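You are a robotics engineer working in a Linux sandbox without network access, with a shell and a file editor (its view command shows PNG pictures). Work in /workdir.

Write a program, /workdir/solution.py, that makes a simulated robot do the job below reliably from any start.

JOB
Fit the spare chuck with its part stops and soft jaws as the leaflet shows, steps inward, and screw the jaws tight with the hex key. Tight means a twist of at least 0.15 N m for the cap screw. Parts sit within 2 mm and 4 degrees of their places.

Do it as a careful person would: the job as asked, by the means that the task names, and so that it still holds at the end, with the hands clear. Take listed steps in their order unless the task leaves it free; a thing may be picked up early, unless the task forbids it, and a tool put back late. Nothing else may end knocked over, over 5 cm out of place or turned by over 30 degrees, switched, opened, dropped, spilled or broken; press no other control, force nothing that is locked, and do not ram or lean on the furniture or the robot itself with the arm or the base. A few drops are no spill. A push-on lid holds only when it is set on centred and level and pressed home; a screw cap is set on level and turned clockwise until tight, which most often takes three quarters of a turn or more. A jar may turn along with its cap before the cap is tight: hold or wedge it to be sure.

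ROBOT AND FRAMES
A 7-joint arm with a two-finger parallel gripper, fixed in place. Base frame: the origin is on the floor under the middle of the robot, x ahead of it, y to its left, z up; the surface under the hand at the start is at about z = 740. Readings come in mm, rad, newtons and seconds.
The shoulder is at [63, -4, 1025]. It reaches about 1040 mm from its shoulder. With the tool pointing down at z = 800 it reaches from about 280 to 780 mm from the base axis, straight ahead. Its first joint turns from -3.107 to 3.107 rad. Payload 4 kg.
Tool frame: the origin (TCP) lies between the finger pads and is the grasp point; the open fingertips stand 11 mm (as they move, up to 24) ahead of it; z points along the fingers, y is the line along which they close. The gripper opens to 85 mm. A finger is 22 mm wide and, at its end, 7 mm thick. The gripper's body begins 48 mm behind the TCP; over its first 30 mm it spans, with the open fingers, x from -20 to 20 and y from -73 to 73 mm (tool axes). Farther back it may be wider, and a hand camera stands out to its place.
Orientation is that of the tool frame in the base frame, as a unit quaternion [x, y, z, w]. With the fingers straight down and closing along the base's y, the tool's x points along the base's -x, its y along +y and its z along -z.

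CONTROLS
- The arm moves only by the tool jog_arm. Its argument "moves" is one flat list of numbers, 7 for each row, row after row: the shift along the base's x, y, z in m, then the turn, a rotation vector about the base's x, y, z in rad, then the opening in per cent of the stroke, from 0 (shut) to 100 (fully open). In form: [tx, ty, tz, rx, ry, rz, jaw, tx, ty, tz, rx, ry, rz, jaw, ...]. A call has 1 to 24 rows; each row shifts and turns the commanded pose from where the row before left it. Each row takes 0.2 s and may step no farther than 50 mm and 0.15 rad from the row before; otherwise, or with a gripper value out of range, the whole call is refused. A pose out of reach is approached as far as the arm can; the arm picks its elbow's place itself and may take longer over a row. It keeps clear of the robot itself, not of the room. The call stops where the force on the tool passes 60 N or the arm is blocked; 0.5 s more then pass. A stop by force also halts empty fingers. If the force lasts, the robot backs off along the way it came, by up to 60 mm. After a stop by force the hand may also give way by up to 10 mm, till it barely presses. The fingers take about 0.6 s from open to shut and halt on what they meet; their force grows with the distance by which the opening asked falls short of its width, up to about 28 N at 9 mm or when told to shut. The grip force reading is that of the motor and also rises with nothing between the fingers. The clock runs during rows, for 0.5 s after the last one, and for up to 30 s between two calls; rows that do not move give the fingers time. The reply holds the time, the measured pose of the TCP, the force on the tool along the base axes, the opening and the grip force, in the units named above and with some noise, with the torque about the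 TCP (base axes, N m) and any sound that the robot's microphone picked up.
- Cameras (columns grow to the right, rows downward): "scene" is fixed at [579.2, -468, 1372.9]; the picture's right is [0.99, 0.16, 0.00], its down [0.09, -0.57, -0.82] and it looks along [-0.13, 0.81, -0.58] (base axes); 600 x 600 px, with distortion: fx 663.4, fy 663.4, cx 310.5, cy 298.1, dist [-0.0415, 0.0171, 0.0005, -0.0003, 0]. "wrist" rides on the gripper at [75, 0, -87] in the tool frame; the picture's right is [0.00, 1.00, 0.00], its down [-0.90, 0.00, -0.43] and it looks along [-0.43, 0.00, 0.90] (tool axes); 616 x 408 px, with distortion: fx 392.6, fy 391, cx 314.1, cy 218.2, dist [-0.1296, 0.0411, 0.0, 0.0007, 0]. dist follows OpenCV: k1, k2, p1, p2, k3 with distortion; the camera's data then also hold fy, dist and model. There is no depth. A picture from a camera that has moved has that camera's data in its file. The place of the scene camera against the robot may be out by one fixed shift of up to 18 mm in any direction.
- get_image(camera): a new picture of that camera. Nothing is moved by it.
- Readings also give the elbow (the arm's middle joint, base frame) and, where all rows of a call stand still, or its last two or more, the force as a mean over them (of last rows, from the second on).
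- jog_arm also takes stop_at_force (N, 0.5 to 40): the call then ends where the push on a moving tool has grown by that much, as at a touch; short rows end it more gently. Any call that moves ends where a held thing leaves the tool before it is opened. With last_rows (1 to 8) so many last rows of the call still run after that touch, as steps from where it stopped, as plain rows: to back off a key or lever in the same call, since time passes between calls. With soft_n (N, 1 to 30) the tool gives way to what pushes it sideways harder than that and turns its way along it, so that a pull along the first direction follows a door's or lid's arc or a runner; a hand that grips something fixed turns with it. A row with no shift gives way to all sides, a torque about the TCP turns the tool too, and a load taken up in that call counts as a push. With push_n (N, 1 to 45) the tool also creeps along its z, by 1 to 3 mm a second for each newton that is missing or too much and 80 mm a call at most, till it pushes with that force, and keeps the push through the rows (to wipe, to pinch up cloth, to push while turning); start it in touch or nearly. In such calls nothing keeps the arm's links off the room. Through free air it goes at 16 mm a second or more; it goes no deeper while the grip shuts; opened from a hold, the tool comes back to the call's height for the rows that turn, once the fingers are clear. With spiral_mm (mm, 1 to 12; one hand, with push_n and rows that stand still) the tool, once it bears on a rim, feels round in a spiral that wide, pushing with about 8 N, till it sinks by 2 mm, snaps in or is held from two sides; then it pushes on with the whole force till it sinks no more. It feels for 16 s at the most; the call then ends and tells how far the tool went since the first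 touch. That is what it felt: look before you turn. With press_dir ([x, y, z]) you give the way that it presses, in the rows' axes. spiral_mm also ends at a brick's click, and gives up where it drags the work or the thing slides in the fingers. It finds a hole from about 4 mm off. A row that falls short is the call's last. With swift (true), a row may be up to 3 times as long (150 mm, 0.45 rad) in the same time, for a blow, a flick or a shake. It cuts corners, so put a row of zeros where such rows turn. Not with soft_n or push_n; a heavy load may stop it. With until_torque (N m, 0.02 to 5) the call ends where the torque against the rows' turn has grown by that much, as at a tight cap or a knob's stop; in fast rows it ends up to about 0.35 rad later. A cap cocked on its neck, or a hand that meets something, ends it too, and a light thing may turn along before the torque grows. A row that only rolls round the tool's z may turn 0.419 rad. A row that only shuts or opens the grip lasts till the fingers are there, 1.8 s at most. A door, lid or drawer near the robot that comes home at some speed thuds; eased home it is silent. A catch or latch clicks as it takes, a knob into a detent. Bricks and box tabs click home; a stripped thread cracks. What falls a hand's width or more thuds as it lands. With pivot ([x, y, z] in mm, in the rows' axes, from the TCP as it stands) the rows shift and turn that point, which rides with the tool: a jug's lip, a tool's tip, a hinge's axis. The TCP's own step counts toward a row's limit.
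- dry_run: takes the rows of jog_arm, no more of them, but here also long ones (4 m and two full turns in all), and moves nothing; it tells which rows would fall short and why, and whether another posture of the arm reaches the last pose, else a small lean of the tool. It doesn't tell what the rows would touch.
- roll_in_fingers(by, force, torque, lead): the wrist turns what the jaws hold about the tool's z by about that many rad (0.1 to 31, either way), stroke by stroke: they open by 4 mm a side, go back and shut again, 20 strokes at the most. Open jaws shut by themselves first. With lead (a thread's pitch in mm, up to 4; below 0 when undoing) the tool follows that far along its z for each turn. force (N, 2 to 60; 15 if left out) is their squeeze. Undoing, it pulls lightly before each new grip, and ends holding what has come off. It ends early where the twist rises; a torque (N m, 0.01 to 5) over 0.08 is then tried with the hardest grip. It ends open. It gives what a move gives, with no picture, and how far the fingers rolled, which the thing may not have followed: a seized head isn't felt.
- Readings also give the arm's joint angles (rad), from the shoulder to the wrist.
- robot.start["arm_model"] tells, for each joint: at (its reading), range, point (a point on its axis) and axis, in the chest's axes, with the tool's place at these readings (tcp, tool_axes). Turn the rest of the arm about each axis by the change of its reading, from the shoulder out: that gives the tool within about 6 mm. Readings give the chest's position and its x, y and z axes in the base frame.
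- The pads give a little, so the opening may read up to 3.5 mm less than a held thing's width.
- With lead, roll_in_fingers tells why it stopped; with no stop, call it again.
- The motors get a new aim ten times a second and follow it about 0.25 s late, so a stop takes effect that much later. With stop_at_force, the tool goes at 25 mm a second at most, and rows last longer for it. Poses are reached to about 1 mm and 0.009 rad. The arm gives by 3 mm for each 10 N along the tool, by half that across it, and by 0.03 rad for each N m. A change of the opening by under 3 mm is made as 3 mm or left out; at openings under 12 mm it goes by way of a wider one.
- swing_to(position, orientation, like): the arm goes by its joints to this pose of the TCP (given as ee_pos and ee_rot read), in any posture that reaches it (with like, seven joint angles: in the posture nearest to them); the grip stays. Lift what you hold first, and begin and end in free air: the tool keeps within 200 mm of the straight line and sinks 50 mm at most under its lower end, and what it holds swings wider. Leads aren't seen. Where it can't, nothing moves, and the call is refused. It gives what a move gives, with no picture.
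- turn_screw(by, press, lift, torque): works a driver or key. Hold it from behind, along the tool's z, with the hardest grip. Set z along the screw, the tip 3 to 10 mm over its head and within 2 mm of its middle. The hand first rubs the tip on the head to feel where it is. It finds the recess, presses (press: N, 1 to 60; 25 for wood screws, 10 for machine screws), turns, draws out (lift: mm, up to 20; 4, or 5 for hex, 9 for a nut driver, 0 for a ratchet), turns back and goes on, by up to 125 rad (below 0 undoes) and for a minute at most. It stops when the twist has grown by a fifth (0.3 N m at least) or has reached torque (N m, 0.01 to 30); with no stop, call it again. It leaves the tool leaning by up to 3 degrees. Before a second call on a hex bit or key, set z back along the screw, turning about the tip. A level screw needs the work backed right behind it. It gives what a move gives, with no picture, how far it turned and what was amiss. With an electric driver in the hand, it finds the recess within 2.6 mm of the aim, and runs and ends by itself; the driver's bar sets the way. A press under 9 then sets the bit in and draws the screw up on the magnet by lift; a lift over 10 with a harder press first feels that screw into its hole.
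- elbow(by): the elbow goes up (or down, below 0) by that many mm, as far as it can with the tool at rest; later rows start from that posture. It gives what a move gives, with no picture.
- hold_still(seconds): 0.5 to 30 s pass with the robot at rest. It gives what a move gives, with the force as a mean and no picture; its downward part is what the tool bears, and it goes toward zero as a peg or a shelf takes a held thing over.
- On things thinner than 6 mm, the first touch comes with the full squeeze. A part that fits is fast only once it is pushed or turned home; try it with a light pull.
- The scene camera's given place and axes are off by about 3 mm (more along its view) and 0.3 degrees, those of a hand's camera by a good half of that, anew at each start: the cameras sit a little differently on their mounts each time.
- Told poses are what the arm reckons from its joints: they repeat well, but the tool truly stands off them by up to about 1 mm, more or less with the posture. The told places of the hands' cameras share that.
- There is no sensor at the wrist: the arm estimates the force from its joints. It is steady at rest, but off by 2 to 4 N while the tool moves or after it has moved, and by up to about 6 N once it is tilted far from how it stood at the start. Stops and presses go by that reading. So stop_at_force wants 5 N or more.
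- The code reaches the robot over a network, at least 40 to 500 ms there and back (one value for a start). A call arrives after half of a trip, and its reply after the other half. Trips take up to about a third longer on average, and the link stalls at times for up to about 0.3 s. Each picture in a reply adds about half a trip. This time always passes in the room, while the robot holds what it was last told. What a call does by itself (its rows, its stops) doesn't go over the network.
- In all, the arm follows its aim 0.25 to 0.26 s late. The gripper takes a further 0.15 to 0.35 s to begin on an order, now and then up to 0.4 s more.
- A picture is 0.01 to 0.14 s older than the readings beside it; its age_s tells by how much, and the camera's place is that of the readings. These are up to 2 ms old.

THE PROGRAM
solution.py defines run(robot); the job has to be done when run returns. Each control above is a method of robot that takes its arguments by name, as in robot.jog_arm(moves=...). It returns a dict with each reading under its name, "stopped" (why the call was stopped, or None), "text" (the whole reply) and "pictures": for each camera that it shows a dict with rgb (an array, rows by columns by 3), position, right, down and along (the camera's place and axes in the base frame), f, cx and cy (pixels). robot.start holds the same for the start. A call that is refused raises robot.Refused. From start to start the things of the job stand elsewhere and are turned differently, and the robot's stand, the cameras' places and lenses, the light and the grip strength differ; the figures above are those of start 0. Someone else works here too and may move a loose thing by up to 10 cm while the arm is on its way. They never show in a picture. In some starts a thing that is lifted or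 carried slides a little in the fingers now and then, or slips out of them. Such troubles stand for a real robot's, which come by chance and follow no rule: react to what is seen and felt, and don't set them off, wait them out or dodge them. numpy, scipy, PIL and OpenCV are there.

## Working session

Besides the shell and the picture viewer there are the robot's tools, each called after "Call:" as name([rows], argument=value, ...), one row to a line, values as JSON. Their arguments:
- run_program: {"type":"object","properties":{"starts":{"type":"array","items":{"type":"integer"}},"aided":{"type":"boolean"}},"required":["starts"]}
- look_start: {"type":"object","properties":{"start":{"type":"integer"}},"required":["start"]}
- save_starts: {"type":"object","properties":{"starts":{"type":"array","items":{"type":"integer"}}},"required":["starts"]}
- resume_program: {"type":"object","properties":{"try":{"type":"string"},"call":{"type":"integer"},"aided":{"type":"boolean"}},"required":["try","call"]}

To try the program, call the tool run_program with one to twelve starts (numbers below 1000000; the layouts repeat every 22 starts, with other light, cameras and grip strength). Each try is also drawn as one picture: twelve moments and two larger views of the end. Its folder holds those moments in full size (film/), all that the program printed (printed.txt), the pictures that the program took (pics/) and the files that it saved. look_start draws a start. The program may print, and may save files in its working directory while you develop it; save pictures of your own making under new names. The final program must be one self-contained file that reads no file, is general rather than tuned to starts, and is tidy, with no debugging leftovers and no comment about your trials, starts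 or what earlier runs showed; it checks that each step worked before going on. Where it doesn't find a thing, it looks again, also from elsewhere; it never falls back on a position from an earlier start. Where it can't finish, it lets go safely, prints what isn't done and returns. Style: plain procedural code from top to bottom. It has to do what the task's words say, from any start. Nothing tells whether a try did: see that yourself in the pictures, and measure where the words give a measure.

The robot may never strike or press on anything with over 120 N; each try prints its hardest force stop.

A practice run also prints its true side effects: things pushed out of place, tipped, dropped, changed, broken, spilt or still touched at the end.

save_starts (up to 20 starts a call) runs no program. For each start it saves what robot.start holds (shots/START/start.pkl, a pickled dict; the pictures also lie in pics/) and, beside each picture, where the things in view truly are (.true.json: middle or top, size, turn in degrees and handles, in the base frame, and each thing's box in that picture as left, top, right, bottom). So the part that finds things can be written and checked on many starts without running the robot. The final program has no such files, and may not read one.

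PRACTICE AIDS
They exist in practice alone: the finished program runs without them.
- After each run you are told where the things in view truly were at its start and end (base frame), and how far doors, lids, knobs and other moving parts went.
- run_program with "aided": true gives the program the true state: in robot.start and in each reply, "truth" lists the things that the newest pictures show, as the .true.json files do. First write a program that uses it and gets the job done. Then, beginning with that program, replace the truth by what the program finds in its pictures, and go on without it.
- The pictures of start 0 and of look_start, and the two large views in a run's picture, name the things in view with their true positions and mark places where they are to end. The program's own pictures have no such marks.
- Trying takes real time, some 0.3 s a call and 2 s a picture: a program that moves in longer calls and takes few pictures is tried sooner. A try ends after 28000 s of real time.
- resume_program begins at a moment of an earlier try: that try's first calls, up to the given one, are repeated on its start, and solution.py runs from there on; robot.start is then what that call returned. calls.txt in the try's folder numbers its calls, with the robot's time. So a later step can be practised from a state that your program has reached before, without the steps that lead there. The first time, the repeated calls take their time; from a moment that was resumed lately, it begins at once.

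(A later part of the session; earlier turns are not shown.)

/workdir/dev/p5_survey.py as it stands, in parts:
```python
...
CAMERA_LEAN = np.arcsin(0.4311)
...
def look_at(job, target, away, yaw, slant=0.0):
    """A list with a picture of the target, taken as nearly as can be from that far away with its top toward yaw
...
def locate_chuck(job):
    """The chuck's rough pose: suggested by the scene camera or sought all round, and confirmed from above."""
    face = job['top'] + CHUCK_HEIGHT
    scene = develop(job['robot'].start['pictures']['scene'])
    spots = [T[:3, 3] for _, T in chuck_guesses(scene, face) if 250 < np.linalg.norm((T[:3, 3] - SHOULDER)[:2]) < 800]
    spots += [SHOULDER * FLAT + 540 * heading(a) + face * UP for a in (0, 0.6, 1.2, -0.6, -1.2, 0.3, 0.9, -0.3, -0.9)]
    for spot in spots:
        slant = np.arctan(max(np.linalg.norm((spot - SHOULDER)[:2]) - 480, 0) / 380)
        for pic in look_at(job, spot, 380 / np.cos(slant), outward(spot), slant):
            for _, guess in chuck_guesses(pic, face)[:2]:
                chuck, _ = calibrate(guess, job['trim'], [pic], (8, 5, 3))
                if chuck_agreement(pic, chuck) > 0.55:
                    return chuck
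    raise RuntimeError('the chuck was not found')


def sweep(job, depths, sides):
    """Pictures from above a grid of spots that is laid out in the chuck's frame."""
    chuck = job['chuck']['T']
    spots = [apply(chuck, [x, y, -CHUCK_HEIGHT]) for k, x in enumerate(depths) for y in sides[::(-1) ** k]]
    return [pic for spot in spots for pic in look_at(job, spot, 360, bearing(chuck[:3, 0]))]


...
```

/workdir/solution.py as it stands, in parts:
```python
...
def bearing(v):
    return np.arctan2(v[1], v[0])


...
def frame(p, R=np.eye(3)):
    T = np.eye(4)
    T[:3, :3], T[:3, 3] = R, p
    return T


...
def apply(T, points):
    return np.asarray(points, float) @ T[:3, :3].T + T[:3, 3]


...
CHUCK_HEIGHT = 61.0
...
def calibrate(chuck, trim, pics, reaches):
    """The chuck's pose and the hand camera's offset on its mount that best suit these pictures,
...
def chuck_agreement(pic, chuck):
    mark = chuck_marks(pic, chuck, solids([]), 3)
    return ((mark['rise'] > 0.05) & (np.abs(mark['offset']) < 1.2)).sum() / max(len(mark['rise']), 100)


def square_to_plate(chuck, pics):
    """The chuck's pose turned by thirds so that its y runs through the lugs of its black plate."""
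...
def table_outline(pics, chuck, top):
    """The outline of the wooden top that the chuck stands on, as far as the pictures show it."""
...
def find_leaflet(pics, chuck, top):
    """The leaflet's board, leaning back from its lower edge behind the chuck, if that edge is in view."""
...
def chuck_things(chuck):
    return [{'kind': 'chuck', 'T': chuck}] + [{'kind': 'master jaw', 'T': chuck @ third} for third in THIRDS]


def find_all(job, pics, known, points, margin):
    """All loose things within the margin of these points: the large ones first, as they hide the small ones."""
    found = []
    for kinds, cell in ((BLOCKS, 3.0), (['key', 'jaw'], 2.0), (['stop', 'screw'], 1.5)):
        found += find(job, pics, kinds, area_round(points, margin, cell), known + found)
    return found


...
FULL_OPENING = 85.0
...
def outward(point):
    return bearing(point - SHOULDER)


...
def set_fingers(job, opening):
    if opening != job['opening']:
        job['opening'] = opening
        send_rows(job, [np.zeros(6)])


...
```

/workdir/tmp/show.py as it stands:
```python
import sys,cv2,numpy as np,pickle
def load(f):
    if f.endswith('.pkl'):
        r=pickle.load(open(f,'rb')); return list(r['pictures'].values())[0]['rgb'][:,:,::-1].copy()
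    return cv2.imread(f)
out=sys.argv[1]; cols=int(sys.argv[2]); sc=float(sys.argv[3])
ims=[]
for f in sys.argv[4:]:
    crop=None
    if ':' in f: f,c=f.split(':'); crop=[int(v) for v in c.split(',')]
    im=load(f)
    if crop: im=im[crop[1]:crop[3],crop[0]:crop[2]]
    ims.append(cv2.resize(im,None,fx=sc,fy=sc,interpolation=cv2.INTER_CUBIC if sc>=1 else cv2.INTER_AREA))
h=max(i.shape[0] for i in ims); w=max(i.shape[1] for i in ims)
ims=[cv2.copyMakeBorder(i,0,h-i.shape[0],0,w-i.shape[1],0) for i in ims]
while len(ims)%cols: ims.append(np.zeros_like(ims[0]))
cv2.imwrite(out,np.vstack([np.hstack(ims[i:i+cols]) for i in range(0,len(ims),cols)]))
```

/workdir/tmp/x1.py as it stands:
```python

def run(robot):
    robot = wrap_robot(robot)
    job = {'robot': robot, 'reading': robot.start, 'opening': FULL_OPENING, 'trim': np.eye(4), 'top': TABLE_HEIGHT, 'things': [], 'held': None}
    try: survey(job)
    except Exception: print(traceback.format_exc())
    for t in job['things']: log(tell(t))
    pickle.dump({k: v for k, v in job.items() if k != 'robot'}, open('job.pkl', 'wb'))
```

```bash
cd /workdir; for s in 1 8; do grep -v "picture\|swing_to.*->" runs/014_start$s/log.txt | cut -c1-200; done; grep swing_to runs/014_start1/log.txt | cut -c1-220 | head -18; head -5 runs/014_start1/calls.txt | cut -c1-300; ls runs/014_start1 runs/014_start1/pics | tr '\n' ' '; du -sh runs/014_start1; df -h /workdir | tail -1; python tmp/show.py tmp/a.png 4 0.75 $(ls runs/014_start1/pics/*wrist.png | tail -16)
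```

```text
chuck mid [714.02  78.4  770.35] yaw 45.1 tilt 0.0 score 0.00
master jaw mid [751.11 115.56 805.1 ] yaw 45.1 tilt 0.0 score 0.00
master jaw mid [663.3   91.94 805.1 ] yaw 165.1 tilt 0.0 score 0.00
master jaw mid [727.66  27.7  805.1 ] yaw -74.9 tilt 0.0 score 0.00
leaflet mid [873.97 288.16 846.92] yaw 29.1 tilt 29.8 score 0.91
stop block mid [473.5  191.13 750.85] yaw 135.0 tilt 0.0 score 0.99 TRUE [474.0, 191.0, 751.0] yaw -45.0 tilt 0 z [740.0, 762.0]
screw block mid [ 827.2  -162.    752.85] yaw 134.8 tilt 0.0 score 0.92
key block mid [988.72 -22.34 762.85] yaw 65.6 tilt 0.0 score 0.66
jaw mid [604.92 267.21 754.85] yaw 123.7 tilt 0.0 score 0.94 TRUE [605.0, 267.0, 755.0] yaw 123.0 tilt 0 z [740.0, 770.0]
jaw mid [388.74 359.98 754.85] yaw 53.2 tilt 0.0 score 0.89 TRUE [389.0, 360.0, 755.0] yaw 54.0 tilt 0 z [740.0, 770.0]
jaw mid [528.28   5.24 754.85] yaw 171.0 tilt 0.0 score 0.87 TRUE [528.0, 5.0, 755.0] yaw 171.0 tilt 0 z [740.0, 770.0]
key mid [987.17 -22.87 793.35] yaw 155.8 tilt 1.4 score 0.82
stop mid [509.01 380.5  760.35] yaw 0.0 tilt 0.0 score 0.99 TRUE [509.0, 380.0, 760.0] yaw 175.0 tilt 0 z [740.0, 781.0]
screw mid [ 721.9  -140.73  745.41] yaw -119.0 tilt 85.0 score 0.97 TRUE [722.0, -142.0, 745.0] yaw -10.0 tilt 85 z [735.0, 755.0]
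stop mid [449.19  71.07 760.35] yaw 1.3 tilt 0.0 score 0.96 TRUE [449.0, 71.0, 760.0] yaw 45.0 tilt 0 z [740.0, 781.0]
stop mid [527.47 432.97 760.35] yaw -1.1 tilt 0.0 score 0.95 TRUE [528.0, 433.0, 760.0] yaw -66.0 tilt 0 z [740.0, 781.0]
screw mid [589.83 -38.36 745.41] yaw 56.4 tilt 85.0 score 0.92 TRUE [590.0, -39.0, 745.0] yaw 166.0 tilt 85 z [735.0, 755.0]
screw mid [643.18 -82.39 745.41] yaw 178.6 tilt 85.0 score 0.79 TRUE [643.0, -83.0, 745.0] yaw -72.0 tilt 85 z [735.0, 755.0]
chuck mid [430.68 361.04 769.66] yaw 45.1 tilt 0.0 score 0.00
master jaw mid [467.77 398.2  804.41] yaw 45.1 tilt 0.0 score 0.00
master jaw mid [379.96 374.58 804.41] yaw 165.1 tilt 0.0 score 0.00
master jaw mid [444.32 310.34 804.41] yaw -74.9 tilt 0.0 score 0.00
leaflet mid [731.7  492.09 846.23] yaw 47.1 tilt 29.8 score 0.94
stop block mid [190.14 473.65 750.16] yaw 135.1 tilt 0.0 score 1.00 TRUE [191.0, 474.0, 751.0] yaw -45.0 tilt 0 z [740.0, 762.0]
screw block mid [543.98 120.7  752.16] yaw 135.0 tilt 0.0 score 0.99
key block mid [649.06 273.16 762.16] yaw 42.0 tilt 0.0 score 0.77
jaw mid [305.74 498.33 754.16] yaw 155.7 tilt 0.0 score 0.96 TRUE [306.0, 498.0, 755.0] yaw 155.0 tilt 0 z [740.0, 770.0]
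jaw mid [265.86 291.09 754.16] yaw 104.8 tilt 0.0 score 0.95 TRUE [266.0, 291.0, 755.0] yaw 105.0 tilt 0 z [740.0, 770.0]
key mid [649.77 273.24 792.66] yaw 132.2 tilt 0.8 score 0.93
jaw mid [263.18 755.98 754.16] yaw 164.1 tilt 0.0 score 0.90 TRUE [264.0, 756.0, 755.0] yaw 164.0 tilt 0 z [740.0, 770.0]
stop mid [390.75 584.52 759.66] yaw 0.7 tilt 0.0 score 0.94 TRUE [391.0, 584.0, 760.0] yaw 25.0 tilt 0 z [740.0, 781.0]
screw mid [558.59   5.82 744.72] yaw 44.4 tilt 85.0 score 0.93 TRUE [559.0, 5.0, 745.0] yaw 153.0 tilt 85 z [735.0, 755.0]
stop mid [172.51 721.19 759.66] yaw -2.0 tilt 0.0 score 0.92 TRUE [173.0, 721.0, 760.0] yaw -151.0 tilt 0 z [740.0, 781.0]
screw mid [306.03 342.28 744.72] yaw -69.4 tilt 85.0 score 0.84 TRUE [307.0, 342.0, 745.0] yaw -179.0 tilt 85 z [735.0, 755.0]
screw mid [604.6  142.2  744.72] yaw 30.5 tilt 85.0 score 0.75 TRUE [605.0, 142.0, 745.0] yaw -78.0 tilt 85 z [735.0, 755.0]
stop mid [443.52 471.04 771.66] yaw -0.4 tilt 0.0 score 0.56 TRUE [445.0, 470.0, 772.0] yaw 34.0 tilt 0 z [752.0, 793.0]
#1 t5.4 swing_to {'position': [475.72, -1.89, 1187.17]} -> [475.7, -1.9, 1187.0] w85.3 F[0.0, 1.5, -0.9] T[-0.34, -0.22, -0.19] q[1.59, -0.36, 0.92, 1.74, 0.83, 1.33, 1.01] 
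#2 t10.3 swing_to {'position': [517.18, 71.9, 1211.17]} -> [517.0, 71.8, 1211.0] w85.3 F[-0.1, -0.7, -1.3] T[-0.1, -0.07, 0.03] q[1.29, -0.07, 0.57, 1.82, 1.03, 1.13, -0.44] 
#3 t15.1 swing_to {'position': [574.92, 135.24, 1068.79]} -> [574.9, 135.2, 1069.1] w85.3 F[-0.6, 0.8, -1.2] T[-0.26, -0.21, -0.08] q[0.69, 0.26, 0.02, 1.9, 1.18, 0.86, -1.84] 
#6 t22.9 swing_to {'position': [684.61, 74.56, 948.66]} -> [685.2, 74.4, 948.8] w85.3 F[-1.3, -0.2, 0.2] T[0.04, -0.18, 0.03] q[0.11, 0.56, -0.01, 1.52, 0.01, 0.62, -0.01] 
#9 t30.4 swing_to {'position': [708.5, 59.24, 911.0]} -> [708.3, 59.0, 911.1] w85.3 F[0.3, 0.3, 0.8] T[-0.04, 0.04, 0.03] q[0.1, 0.94, 0.04, 0.8, -0.04, 1.4, -1.96] 
#12 t38.1 swing_to {'position': [734.26, 80.48, 911.0]} -> [734.0, 80.2, 911.1] w85.3 F[-0.5, 0.8, -0.8] T[-0.16, -0.1, 0.05] q[0.12, 1.05, -0.0, 0.56, 0.0, 1.53, 0.0] 
#15 t45.7 swing_to {'position': [704.22, 95.07, 911.0]} -> [704.3, 95.1, 911.2] w85.3 F[0.6, -0.4, -1.0] T[-0.02, 0.14, -0.08] q[0.13, 0.94, -0.03, 0.79, 0.02, 1.4, 1.96] 
#18 t49.2 swing_to {'position': [701.39, 50.99, 888.66]} -> [701.4, 50.7, 888.7] w85.3 F[-1.0, 0.3, 1.3] T[-0.22, -0.15, -0.06] q[-0.12, 0.82, 0.01, 1.23, -0.51, 1.0, 1.5] 
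#21 t53.4 swing_to {'position': [608.57, 257.73, 933.48]} -> [608.4, 257.5, 933.9] w85.3 F[0.2, 0.9, 0.4] T[-0.2, 0.08, -0.01] q[0.34, 0.6, -0.0, 1.44, -0.24, 0.82, 0.73] 
#22 t56.4 swing_to {'position': [455.27, 413.76, 988.91]} -> [455.2, 414.2, 988.7] w85.3 F[-1.3, -0.1, 1.2] T[-0.1, -0.32, 0.02] q[0.81, 0.39, -0.0, 1.66, 0.02, 0.65, -0.04] 
#25 t60.1 swing_to {'position': [604.0, 265.5, 988.91]} -> [604.2, 265.4, 988.9] w85.3 F[-0.9, 0.4, 0.7] T[-0.14, 0.01, 0.01] q[0.35, 0.48, -0.02, 1.52, -0.24, 0.75, 0.56] 
#28 t63.3 swing_to {'position': [752.72, 117.24, 988.91]} -> [753.0, 117.1, 988.3] w85.3 F[-0.1, 0.8, -1.6] T[-0.1, -0.13, 0.0] q[0.03, 0.76, -0.02, 1.0, -0.32, 1.06, 0.86] 
#31 t66.3 swing_to {'position': [846.91, -32.04, 977.95]} -> [847.1, -32.1, 978.6] w85.3 F[-0.9, 0.3, -1.4] T[-0.08, -0.23, -0.04] q[-0.13, 0.83, 0.01, 1.01, -0.39, 0.74, 0.64] 
#34 t70.0 swing_to {'position': [937.55, -137.01, 950.98]} -> [937.5, -137.4, 950.6] w85.3 F[-0.2, 0.4, -1.7] T[-0.08, -0.25, -0.08] q[-0.16, 0.99, 0.01, 0.94, -0.03, 0.32, 0.03] 
#37 t73.5 swing_to {'position': [849.46, -286.38, 977.95]} -> [849.2, -286.5, 978.0] w85.3 F[-0.2, 0.3, -0.5] T[-0.12, -0.13, -0.05] q[-0.4, 0.96, -0.04, 0.75, -0.11, 0.8, 0.23] 
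#40 t78.3 swing_to {'position': [756.72, -176.2, 988.91]} -> [756.5, -176.3, 988.5] w85.3 F[-2.1, -0.6, 1.3] T[-0.11, -0.43, 0.06] q[-0.43, 0.97, -0.04, 0.58, -0.39, 1.43, 1.23] 
#43 t82.6 swing_to {'position': [607.99, -27.95, 988.91]} -> [607.8, -27.7, 989.5] w85.3 F[-0.2, 1.1, -0.2] T[-0.13, -0.22, 0.09] q[-0.3, 0.46, -0.04, 1.56, -0.46, 0.95, 1.29] 
#46 t85.8 swing_to {'position': [459.27, 120.31, 988.91]} -> [459.3, 120.4, 989.3] w85.3 F[-1.9, 1.5, 0.2] T[-0.14, -0.36, -0.09] q[0.0, 0.11, -0.09, 2.05, -0.44, 0.68, 1.0] 
1 5.4 s swing_to
2 10.3 s swing_to
3 15.1 s swing_to
4 16.1 s hold_still
5 16.2 s get_image
runs/014_start1: calls.txt film film.png job.pkl log.txt pics printed.txt record.pkl solution.py  runs/014_start1/pics: 000_scene.json 000_scene.png 000_wrist.json 000_wrist.png 007_wrist.json 007_wrist.png 011_wrist.json 011_wrist.png 015_wrist.json 015_wrist.png 019_wrist.json 019_wrist.png 023_wrist.json 023_wrist.png 026_wrist.json 026_wrist.png 031_wrist.json 031_wrist.png 035_wrist.json 035_wrist.png 038_wrist.json 038_wrist.png 042_wrist.json 042_wrist.png 045_wrist.json 045_wrist.png 049_wrist.json 049_wrist.png 053_wrist.json 053_wrist.png 056_wrist.json 056_wrist.png 060_wrist.json 060_wrist.png 065_wrist.json 065_wrist.png 24M	runs/014_start1
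/dev/vda        252G  2.3G   79G   3% /
```

View /workdir/tmp/a.png

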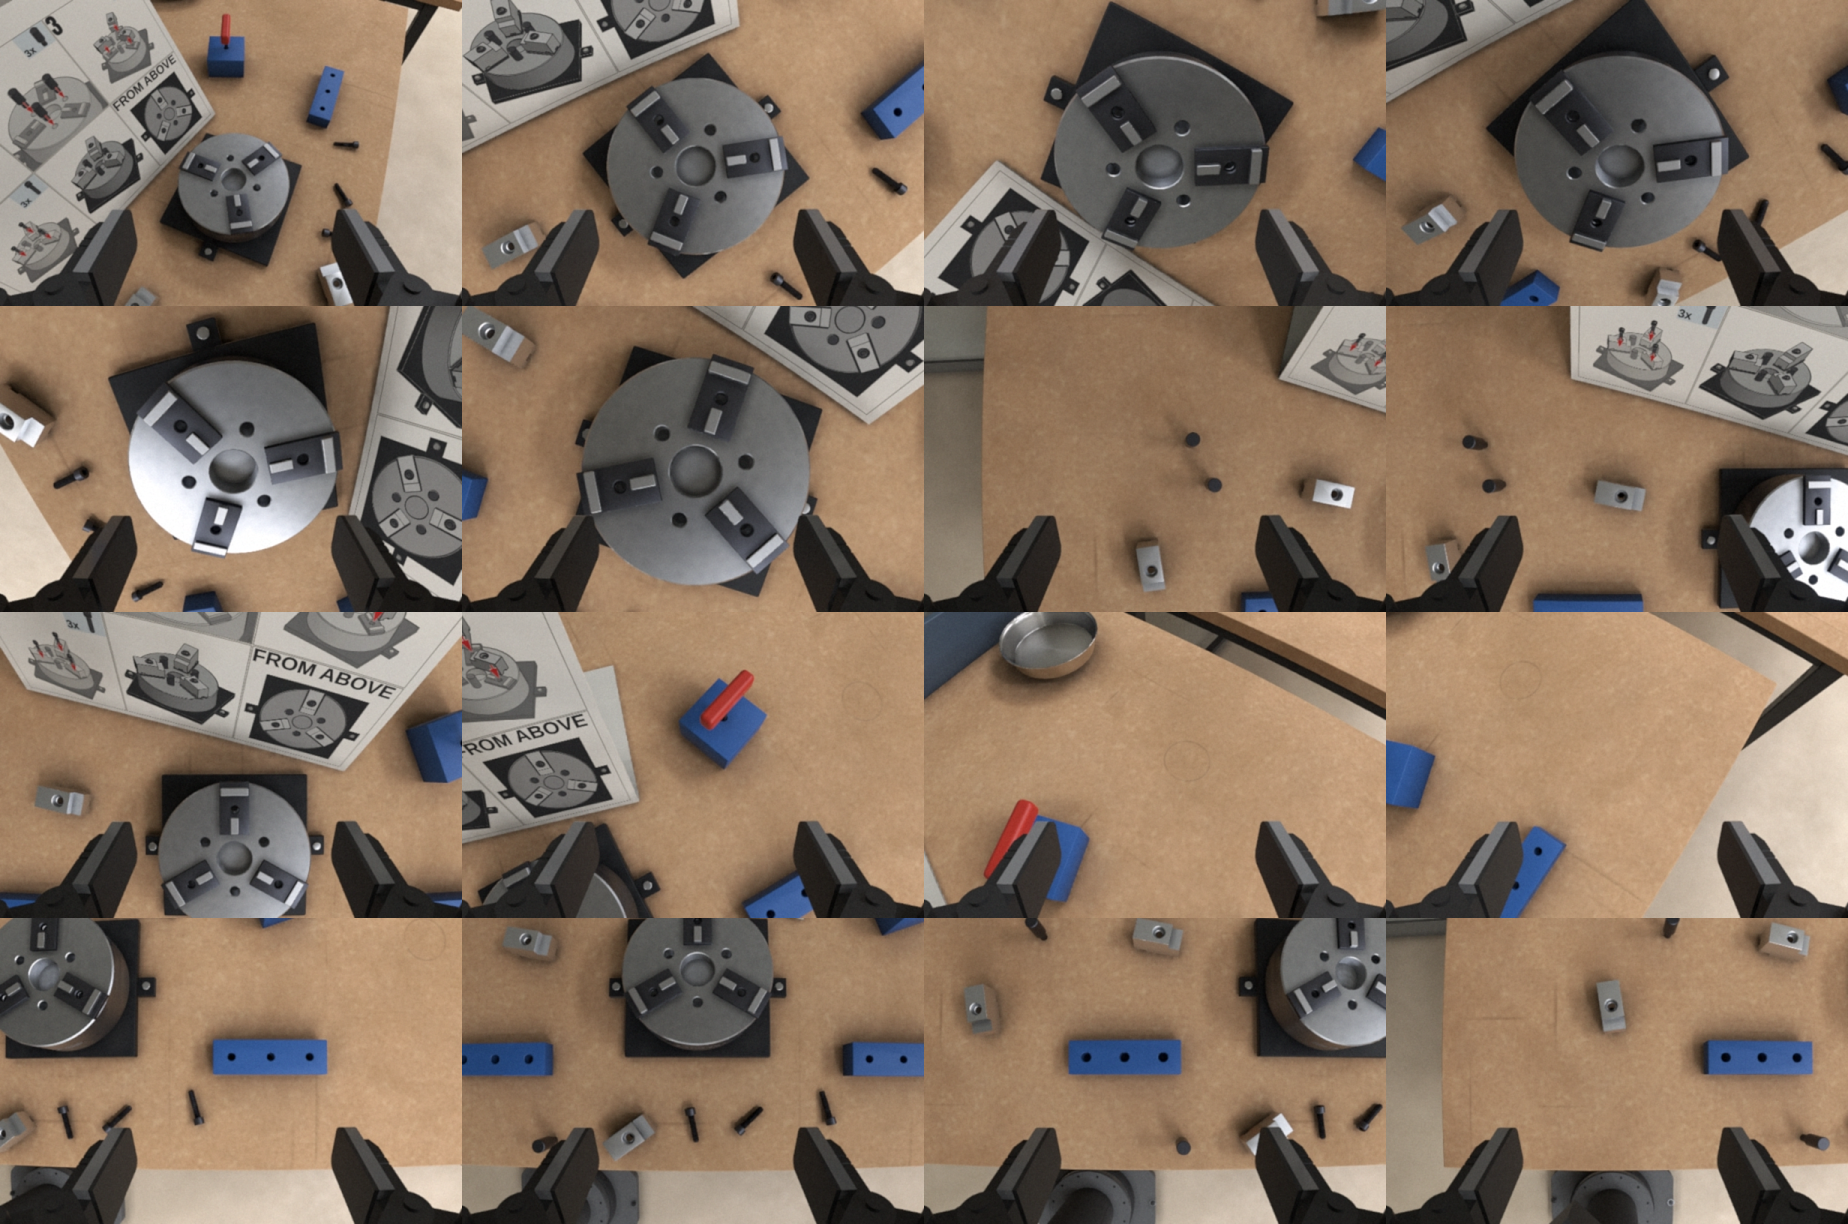

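```bash
cd /workdir; python - <<'E'
p=open('dev/p5_survey.py').read()
p=p.replace('''                if chuck_agreement(pic, chuck) > 0.55:
                    return chuck
''','''                if chuck_agreement(pic, chuck) > 0.55:
                    pics = [pic] + look_at(job, chuck[:3, 3], 330, outward(chuck[:3, 3]))
                    return square_to_plate(calibrate(chuck, job['trim'], pics, (6, 4, 3))[0], pics)
''')
a=p.index("def sweep")
p=p[:a]+'''def sweep(job, chuck, depths, sides):
    """Pictures from above a grid of spots that is laid out in the chuck's frame."""
    spots = [apply(chuck, [x, y, -CHUCK_HEIGHT]) for k, x in enumerate(depths) for y in sides[::(-1) ** k]]
    return [pic for spot in spots for pic in look_at(job, spot, 360, bearing(chuck[:3, 0]))]


def survey(job):
    """Find the chuck, calibrate the hand's camera on it, and find the table, the leaflet and all loose things."""
    set_fingers(job, FULL_OPENING)
    chuck = locate_chuck(job)
    pics = sweep(job, chuck, (85, -120), (420, 210, 0, -210, -420))
    job['things'] = find_leaflet(pics, chuck, job['top']) + chuck_things(chuck)
    views = [(260, 0, 0), (200, 1, 0), (220, 2, -CAMERA_LEAN), (220, 0, -CAMERA_LEAN), (220, -2, -CAMERA_LEAN)]
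    close = [pic for away, turn, slant in views
             for pic in look_at(job, chuck[:3, 3], away, outward(chuck[:3, 3]) + turn, slant)]
    chuck, job['trim'] = calibrate(chuck, job['trim'], close + pics, (8, 6, 4, 2, 2))
    job['top'] = chuck[2, 3] - CHUCK_HEIGHT
    job['table'] = table_outline(pics, chuck, job['top'])
    job['things'] = chuck_things(chuck) + find_leaflet(pics, chuck, job['top'])
    job['chuck'] = job['things'][0]
    job['things'] += find_all(job, pics + close[:1], job['things'], job['table'][:, 0], 0)
'''
open('dev/p5_survey.py','w').write(p)
E
cat dev/p*_*.py dev/z_debug.py tmp/x1.py > solution.py
```

```text
(no output)
```

Call:
run_program(starts=[0,1,2,3,4,5,6,7,8,9,10], aided=true)

```text
start 0: the program ran to its end; ended at 95 s after 53 calls; force stops 0; side effects: none; picture: runs/015_start0/film.png
truly, at the start (base frame, mm): part stop middle [428.0, 301.0, 760.0], turned -2.0 degrees; soft jaw middle [418.0, 507.0, 755.0], turned -5.0 degrees; part stop middle [461.0, 181.0, 760.0], turned 134.0 degrees; soft jaw middle [305.0, 325.0, 755.0], turned 65.0 degrees; part stop middle [488.0, 407.0, 760.0], turned 87.0 degrees; soft jaw middle [622.0, 421.0, 755.0], turned 132.0 degrees; cap screw middle [572.0, 44.0, 745.0], turned -33.0 degrees; cap screw middle [720.0, 164.0, 745.0], turned 86.0 degrees; cap screw middle [489.0, 213.0, 745.0], turned -165.0 degrees; stop block middle [332.0, 403.0, 751.0], turned -45.0 degrees; hex key middle [782.0, 270.0, 793.0], turned -33.0 degrees; key block middle [782.0, 270.0, 763.0], turned -33.0 degrees
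truly, at the end (base frame, mm): part stop middle [428.0, 301.0, 760.0], turned -2.0 degrees; soft jaw middle [418.0, 507.0, 755.0], turned -5.0 degrees; part stop middle [461.0, 181.0, 760.0], turned 134.0 degrees; soft jaw middle [305.0, 325.0, 755.0], turned 65.0 degrees; part stop middle [488.0, 407.0, 760.0], turned 87.0 degrees; soft jaw middle [622.0, 421.0, 755.0], turned 132.0 degrees; cap screw middle [572.0, 44.0, 745.0], turned -33.0 degrees; cap screw middle [720.0, 164.0, 745.0], turned 86.0 degrees; cap screw middle [489.0, 213.0, 745.0], turned -165.0 degrees; hex key middle [782.0, 270.0, 793.0], turned -33.0 degrees; key block middle [782.0, 270.0, 763.0], turned -33.0 degrees; screw block middle [686.0, 50.0, 753.0], turned -45.0 degrees; stop block middle [332.0, 403.0, 751.0], turned -45.0 degrees; leaflet middle [747.0, 568.0, 873.0], turned -53.0 degrees

start 1: the program ran to its end; ended at 92 s after 54 calls; force stops 0; side effects: none; picture: runs/015_start1/film.png
truly, at the start (base frame, mm): part stop middle [449.0, 71.0, 760.0], turned 45.0 degrees; soft jaw middle [605.0, 267.0, 755.0], turned 123.0 degrees; part stop middle [528.0, 433.0, 760.0], turned -66.0 degrees; soft jaw middle [389.0, 360.0, 755.0], turned 54.0 degrees; part stop middle [509.0, 380.0, 760.0], turned 175.0 degrees; soft jaw middle [528.0, 5.0, 755.0], turned 171.0 degrees; cap screw middle [590.0, -39.0, 745.0], turned 166.0 degrees; cap screw middle [643.0, -83.0, 745.0], turned -72.0 degrees; cap screw middle [722.0, -142.0, 745.0], turned -10.0 degrees; stop block middle [474.0, 191.0, 751.0], turned -45.0 degrees
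truly, at the end (base frame, mm): part stop middle [449.0, 71.0, 760.0], turned 45.0 degrees; soft jaw middle [605.0, 267.0, 755.0], turned 123.0 degrees; part stop middle [528.0, 433.0, 760.0], turned -66.0 degrees; soft jaw middle [389.0, 360.0, 755.0], turned 54.0 degrees; part stop middle [509.0, 380.0, 760.0], turned 175.0 degrees; soft jaw middle [528.0, 5.0, 755.0], turned 171.0 degrees; cap screw middle [590.0, -39.0, 745.0], turned 166.0 degrees; cap screw middle [643.0, -83.0, 745.0], turned -72.0 degrees; cap screw middle [722.0, -142.0, 745.0], turned -10.0 degrees; leaflet middle [853.0, 277.0, 873.0], turned -60.0 degrees; screw block middle [827.0, -162.0, 753.0], turned -45.0 degrees; hex key middle [989.0, -23.0, 793.0], turned -24.0 degrees; stop block middle [474.0, 191.0, 751.0], turned -45.0 degrees; key block middle [989.0, -23.0, 763.0], turned -24.0 degrees

start 2: the program ran to its end; ended at 90 s after 52 calls; force stops 0; side effects: none; picture: runs/015_start2/film.png
truly, at the start (base frame, mm): part stop middle [665.0, -266.0, 760.0], turned 50.0 degrees; soft jaw middle [537.0, -95.0, 755.0], turned 172.0 degrees; part stop middle [623.0, -356.0, 760.0], turned -96.0 degrees; soft jaw middle [449.0, -213.0, 755.0], turned 44.0 degrees; part stop middle [689.0, -369.0, 760.0], turned 82.0 degrees; soft jaw middle [565.0, -331.0, 755.0], turned -48.0 degrees; cap screw middle [107.0, -699.0, 745.0], turned -20.0 degrees; cap screw middle [383.0, -513.0, 761.0], turned 171.0 degrees; cap screw middle [250.0, -583.0, 745.0], turned 4.0 degrees; hex key middle [378.0, -623.0, 793.0], turned -123.0 degrees; screw block middle [191.0, -544.0, 753.0], turned -135.0 degrees; stop block middle [544.0, -191.0, 751.0], turned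 -135.0 degrees; key block middle [378.0, -623.0, 763.0], turned -123.0 degrees
truly, at the end (base frame, mm): part stop middle [665.0, -266.0, 760.0], turned 50.0 degrees; soft jaw middle [537.0, -95.0, 755.0], turned 172.0 degrees; part stop middle [623.0, -356.0, 760.0], turned -96.0 degrees; soft jaw middle [449.0, -213.0, 755.0], turned 44.0 degrees; part stop middle [689.0, -369.0, 760.0], turned 82.0 degrees; soft jaw middle [565.0, -331.0, 755.0], turned -48.0 degrees; cap screw middle [107.0, -699.0, 745.0], turned -20.0 degrees; cap screw middle [383.0, -513.0, 761.0], turned 171.0 degrees; cap screw middle [250.0, -583.0, 745.0], turned 4.0 degrees; hex key middle [378.0, -623.0, 793.0], turned -123.0 degrees; key block middle [378.0, -623.0, 763.0], turned -123.0 degrees; screw block middle [191.0, -544.0, 753.0], turned -135.0 degrees; leaflet middle [654.0, -614.0, 873.0], turned -142.0 degrees; stop block middle [544.0, -191.0, 751.0], turned -135.0 degrees

start 3: the program did not end by itself; ended at 99 s after 52 calls; force stops 0; side effects: none; picture: runs/015_start3/film.png
truly, at the start (base frame, mm): part stop middle [314.0, 630.0, 760.0], turned -102.0 degrees; soft jaw middle [255.0, 589.0, 755.0], turned -135.0 degrees; part stop middle [241.0, 754.0, 760.0], turned -40.0 degrees; soft jaw middle [376.0, 592.0, 755.0], turned -30.0 degrees; part stop middle [216.0, 456.0, 760.0], turned 32.0 degrees; soft jaw middle [140.0, 398.0, 755.0], turned -114.0 degrees; cap screw middle [578.0, 150.0, 745.0], turned -88.0 degrees; cap screw middle [368.0, 248.0, 745.0], turned -13.0 degrees; cap screw middle [482.0, 272.0, 745.0], turned -66.0 degrees; stop block middle [120.0, 544.0, 751.0], turned -45.0 degrees
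truly, at the end (base frame, mm): part stop middle [314.0, 630.0, 760.0], turned -102.0 degrees; soft jaw middle [255.0, 589.0, 755.0], turned -135.0 degrees; part stop middle [241.0, 754.0, 760.0], turned -40.0 degrees; soft jaw middle [376.0, 592.0, 755.0], turned -30.0 degrees; part stop middle [216.0, 456.0, 760.0], turned 32.0 degrees; soft jaw middle [140.0, 398.0, 755.0], turned -114.0 degrees; cap screw middle [578.0, 150.0, 745.0], turned -88.0 degrees; cap screw middle [368.0, 248.0, 745.0], turned -13.0 degrees; cap screw middle [482.0, 272.0, 745.0], turned -66.0 degrees; screw block middle [474.0, 191.0, 753.0], turned -45.0 degrees; key block middle [618.0, 323.0, 763.0], turned -15.0 degrees; stop block middle [120.0, 544.0, 751.0], turned -45.0 degrees; leaflet middle [639.0, 592.0, 873.0], turned -38.0 degrees

start 4: the program ran to its end; ended at 87 s after 54 calls; force stops 0; side effects: none; picture: runs/015_start4/film.png
truly, at the start (base frame, mm): part stop middle [378.0, 530.0, 760.0], turned 166.0 degrees; soft jaw middle [323.0, 468.0, 755.0], turned 159.0 degrees; part stop middle [253.0, 558.0, 760.0], turned -66.0 degrees; soft jaw middle [336.0, 291.0, 755.0], turned 58.0 degrees; part stop middle [191.0, 465.0, 760.0], turned 121.0 degrees; soft jaw middle [379.0, 211.0, 755.0], turned -171.0 degrees; cap screw middle [617.0, 105.0, 745.0], turned -112.0 degrees; cap screw middle [560.0, 176.0, 745.0], turned 62.0 degrees; cap screw middle [620.0, -44.0, 745.0], turned -108.0 degrees; screw block middle [615.0, 50.0, 753.0], turned -45.0 degrees; hex key middle [721.0, 179.0, 793.0], turned -76.0 degrees; key block middle [721.0, 179.0, 763.0], turned -76.0 degrees
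truly, at the end (base frame, mm): part stop middle [378.0, 530.0, 760.0], turned 166.0 degrees; soft jaw middle [323.0, 468.0, 755.0], turned 159.0 degrees; part stop middle [253.0, 558.0, 760.0], turned -66.0 degrees; soft jaw middle [336.0, 291.0, 755.0], turned 58.0 degrees; part stop middle [191.0, 465.0, 760.0], turned 121.0 degrees; soft jaw middle [379.0, 211.0, 755.0], turned -171.0 degrees; cap screw middle [617.0, 105.0, 745.0], turned -112.0 degrees; cap screw middle [560.0, 176.0, 745.0], turned 62.0 degrees; cap screw middle [620.0, -44.0, 745.0], turned -108.0 degrees; hex key middle [721.0, 179.0, 793.0], turned -76.0 degrees; key block middle [721.0, 179.0, 763.0], turned -76.0 degrees; screw block middle [615.0, 50.0, 753.0], turned -45.0 degrees; stop block middle [262.0, 403.0, 751.0], turned -45.0 degrees; leaflet middle [808.0, 429.0, 873.0], turned -38.0 degrees

start 5: the program ran to its end; ended at 96 s after 53 calls; force stops 0; side effects: none; picture: runs/015_start5/film.png
truly, at the start (base frame, mm): part stop middle [416.0, 528.0, 760.0], turned 23.0 degrees; soft jaw middle [663.0, 474.0, 755.0], turned -128.0 degrees; part stop middle [436.0, 312.0, 760.0], turned 67.0 degrees; soft jaw middle [466.0, 579.0, 755.0], turned 175.0 degrees; part stop middle [481.0, 352.0, 760.0], turned -94.0 degrees; soft jaw middle [673.0, 374.0, 755.0], turned -141.0 degrees; cap screw middle [439.0, -44.0, 745.0], turned 166.0 degrees; cap screw middle [539.0, -35.0, 767.0], turned -53.0 degrees; cap screw middle [586.0, -159.0, 745.0], turned -175.0 degrees; screw block middle [524.0, 8.0, 753.0], turned -71.0 degrees; hex key middle [704.0, 20.0, 793.0], turned -120.0 degrees; key block middle [704.0, 20.0, 763.0], turned -120.0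 degrees
truly, at the end (base frame, mm): part stop middle [416.0, 528.0, 760.0], turned 23.0 degrees; soft jaw middle [663.0, 474.0, 755.0], turned -128.0 degrees; part stop middle [436.0, 312.0, 760.0], turned 67.0 degrees; soft jaw middle [466.0, 579.0, 755.0], turned 175.0 degrees; part stop middle [481.0, 352.0, 760.0], turned -94.0 degrees; soft jaw middle [673.0, 374.0, 755.0], turned -141.0 degrees; cap screw middle [439.0, -44.0, 745.0], turned 166.0 degrees; cap screw middle [539.0, -35.0, 767.0], turned -53.0 degrees; cap screw middle [586.0, -159.0, 745.0], turned -175.0 degrees; hex key middle [704.0, 20.0, 793.0], turned -120.0 degrees; key block middle [704.0, 20.0, 763.0], turned -120.0 degrees; screw block middle [524.0, 8.0, 753.0], turned -71.0 degrees; stop block middle [520.0, 450.0, 751.0], turned -90.0 degrees; leaflet middle [957.0, 264.0, 873.0], turned -87.0 degrees

start 6: the program ran to its end; ended at 86 s after 53 calls; force stops 0; side effects: none; picture: runs/015_start6/film.png
truly, at the start (base frame, mm): part stop middle [539.0, -101.0, 760.0], turned -138.0 degrees; soft jaw middle [703.0, 166.0, 755.0], turned 69.0 degrees; part stop middle [619.0, 248.0, 760.0], turned -175.0 degrees; soft jaw middle [497.0, 45.0, 755.0], turned 103.0 degrees; part stop middle [477.0, 211.0, 760.0], turned -48.0 degrees; soft jaw middle [693.0, 264.0, 755.0], turned -6.0 degrees; cap screw middle [700.0, -189.0, 745.0], turned 79.0 degrees; cap screw middle [530.0, -34.0, 745.0], turned -170.0 degrees; cap screw middle [464.0, -137.0, 745.0], turned 165.0 degrees; screw block middle [570.0, -250.0, 753.0], turned -90.0 degrees
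truly, at the end (base frame, mm): part stop middle [539.0, -101.0, 760.0], turned -138.0 degrees; soft jaw middle [703.0, 166.0, 755.0], turned 69.0 degrees; part stop middle [619.0, 248.0, 760.0], turned -175.0 degrees; soft jaw middle [497.0, 45.0, 755.0], turned 103.0 degrees; part stop middle [477.0, 211.0, 760.0], turned -48.0 degrees; soft jaw middle [693.0, 264.0, 755.0], turned -6.0 degrees; cap screw middle [700.0, -189.0, 745.0], turned 79.0 degrees; cap screw middle [530.0, -34.0, 745.0], turned -170.0 degrees; cap screw middle [464.0, -137.0, 745.0], turned 165.0 degrees; screw block middle [570.0, -250.0, 753.0], turned -90.0 degrees; leaflet middle [935.0, 78.0, 873.0], turned -86.0 degrees; hex key middle [810.0, -284.0, 793.0], turned -52.0 degrees; stop block middle [570.0, 250.0, 751.0], turned -90.0 degrees; key block middle [810.0, -284.0, 763.0], turned -52.0 degrees

start 7: the program ran to its end; ended at 89 s after 53 calls; force stops 0; side effects: none; picture: runs/015_start7/film.png
truly, at the start (base frame, mm): part stop middle [480.0, 223.0, 760.0], turned 174.0 degrees; soft jaw middle [705.0, 377.0, 755.0], turned -3.0 degrees; part stop middle [488.0, 133.0, 760.0], turned 116.0 degrees; soft jaw middle [418.0, 370.0, 755.0], turned 80.0 degrees; part stop middle [659.0, 273.0, 760.0], turned -128.0 degrees; soft jaw middle [465.0, 558.0, 755.0], turned -9.0 degrees; cap screw middle [526.0, 21.0, 745.0], turned -141.0 degrees; cap screw middle [468.0, -131.0, 745.0], turned 168.0 degrees; cap screw middle [574.0, 4.0, 745.0], turned -157.0 degrees; stop block middle [520.0, 400.0, 751.0], turned -90.0 degrees
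truly, at the end (base frame, mm): part stop middle [480.0, 223.0, 760.0], turned 174.0 degrees; soft jaw middle [705.0, 377.0, 755.0], turned -3.0 degrees; part stop middle [488.0, 133.0, 760.0], turned 116.0 degrees; soft jaw middle [418.0, 370.0, 755.0], turned 80.0 degrees; part stop middle [659.0, 273.0, 760.0], turned -128.0 degrees; soft jaw middle [465.0, 558.0, 755.0], turned -9.0 degrees; cap screw middle [526.0, 21.0, 745.0], turned -141.0 degrees; cap screw middle [468.0, -131.0, 745.0], turned 168.0 degrees; cap screw middle [574.0, 4.0, 745.0], turned -157.0 degrees; hex key middle [736.0, 2.0, 793.0], turned -58.0 degrees; key block middle [736.0, 2.0, 763.0], turned -58.0 degrees; screw block middle [520.0, -100.0, 753.0], turned -90.0 degrees; stop block middle [520.0, 400.0, 751.0], turned -90.0 degrees; leaflet middle [941.0, 132.0, 873.0], turned -97.0 degrees

start 8: the program ran to its end; ended at 81 s after 51 calls; force stops 0; side effects: none; picture: runs/015_start8/film.png
truly, at the start (base frame, mm): part stop middle [391.0, 584.0, 760.0], turned 25.0 degrees; soft jaw middle [264.0, 756.0, 755.0], turned 164.0 degrees; part stop middle [173.0, 721.0, 760.0], turned -151.0 degrees; soft jaw middle [266.0, 291.0, 755.0], turned 105.0 degrees; part stop middle [445.0, 470.0, 772.0], turned 34.0 degrees; soft jaw middle [306.0, 498.0, 755.0], turned 155.0 degrees; cap screw middle [307.0, 342.0, 745.0], turned -179.0 degrees; cap screw middle [559.0, 5.0, 745.0], turned 153.0 degrees; cap screw middle [605.0, 142.0, 745.0], turned -78.0 degrees; stop block middle [191.0, 474.0, 751.0], turned -45.0 degrees
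truly, at the end (base frame, mm): part stop middle [391.0, 584.0, 760.0], turned 25.0 degrees; part stop middle [173.0, 721.0, 760.0], turned -151.0 degrees; soft jaw middle [266.0, 291.0, 755.0], turned 105.0 degrees; part stop middle [445.0, 470.0, 772.0], turned 34.0 degrees; soft jaw middle [306.0, 498.0, 755.0], turned 155.0 degrees; cap screw middle [307.0, 342.0, 745.0], turned -179.0 degrees; cap screw middle [559.0, 5.0, 745.0], turned 153.0 degrees; cap screw middle [605.0, 142.0, 745.0], turned -78.0 degrees; hex key middle [649.0, 273.0, 793.0], turned -48.0 degrees; key block middle [649.0, 273.0, 763.0], turned -48.0 degrees; screw block middle [544.0, 120.0, 753.0], turned -45.0 degrees; leaflet middle [715.0, 475.0, 873.0], turned -42.0 degrees; stop block middle [191.0, 474.0, 751.0], turned -45.0 degrees

start 9: the program ran to its end; ended at 101 s after 56 calls; force stops 0; side effects: none; picture: runs/015_start9/film.png
truly, at the start (base frame, mm): part stop middle [472.0, 551.0, 760.0], turned -15.0 degrees; soft jaw middle [304.0, 183.0, 755.0], turned 97.0 degrees; part stop middle [515.0, 417.0, 760.0], turned -23.0 degrees; soft jaw middle [372.0, 501.0, 755.0], turned -1.0 degrees; part stop middle [456.0, 368.0, 760.0], turned -174.0 degrees; soft jaw middle [699.0, 402.0, 755.0], turned 48.0 degrees; cap screw middle [429.0, 265.0, 745.0], turned 44.0 degrees; cap screw middle [504.0, -24.0, 745.0], turned -9.0 degrees; cap screw middle [489.0, -105.0, 745.0], turned -115.0 degrees; stop block middle [370.0, 400.0, 751.0], turned -90.0 degrees
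truly, at the end (base frame, mm): part stop middle [472.0, 551.0, 760.0], turned -15.0 degrees; soft jaw middle [304.0, 183.0, 755.0], turned 97.0 degrees; part stop middle [515.0, 417.0, 760.0], turned -23.0 degrees; soft jaw middle [372.0, 501.0, 755.0], turned -1.0 degrees; part stop middle [456.0, 368.0, 760.0], turned -174.0 degrees; soft jaw middle [699.0, 402.0, 755.0], turned 48.0 degrees; cap screw middle [429.0, 265.0, 745.0], turned 44.0 degrees; cap screw middle [504.0, -24.0, 745.0], turned -9.0 degrees; cap screw middle [489.0, -105.0, 745.0], turned -115.0 degrees; hex key middle [606.0, -36.0, 793.0], turned -90.0 degrees; key block middle [606.0, -36.0, 763.0], turned -90.0 degrees; screw block middle [370.0, -100.0, 753.0], turned -90.0 degrees; stop block middle [370.0, 400.0, 751.0], turned -90.0 degrees; leaflet middle [794.0, 63.0, 873.0], turned -88.0 degrees

start 10: the program ran to its end; ended at 91 s after 53 calls; force stops 0; side effects: none; picture: runs/015_start10/film.png
truly, at the start (base frame, mm): part stop middle [166.0, 710.0, 760.0], turned 68.0 degrees; soft jaw middle [160.0, 799.0, 755.0], turned 24.0 degrees; part stop middle [239.0, 423.0, 760.0], turned -60.0 degrees; soft jaw middle [309.0, 772.0, 755.0], turned 138.0 degrees; part stop middle [231.0, 545.0, 748.0], turned -135.0 degrees; soft jaw middle [280.0, 658.0, 755.0], turned -37.0 degrees; cap screw middle [269.0, 375.0, 745.0], turned -155.0 degrees; cap screw middle [508.0, 430.0, 745.0], turned 57.0 degrees; cap screw middle [390.0, 374.0, 745.0], turned -70.0 degrees; hex key middle [546.0, 320.0, 793.0], turned -14.0 degrees; screw block middle [474.0, 262.0, 753.0], turned -45.0 degrees; key block middle [546.0, 320.0, 763.0], turned -14.0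 degrees
truly, at the end (base frame, mm): part stop middle [166.0, 710.0, 760.0], turned 68.0 degrees; soft jaw middle [160.0, 799.0, 755.0], turned 24.0 degrees; part stop middle [239.0, 423.0, 760.0], turned -60.0 degrees; soft jaw middle [309.0, 772.0, 755.0], turned 138.0 degrees; part stop middle [231.0, 545.0, 748.0], turned -135.0 degrees; soft jaw middle [280.0, 658.0, 755.0], turned -37.0 degrees; cap screw middle [269.0, 375.0, 745.0], turned -155.0 degrees; cap screw middle [508.0, 430.0, 745.0], turned 57.0 degrees; cap screw middle [390.0, 374.0, 745.0], turned -70.0 degrees; hex key middle [546.0, 320.0, 793.0], turned -14.0 degrees; leaflet middle [609.0, 621.0, 873.0], turned -29.0 degrees; key block middle [546.0, 320.0, 763.0], turned -14.0 degrees; screw block middle [474.0, 262.0, 753.0], turned -45.0 degrees; stop block middle [120.0, 615.0, 751.0], turned -45.0 degrees
```

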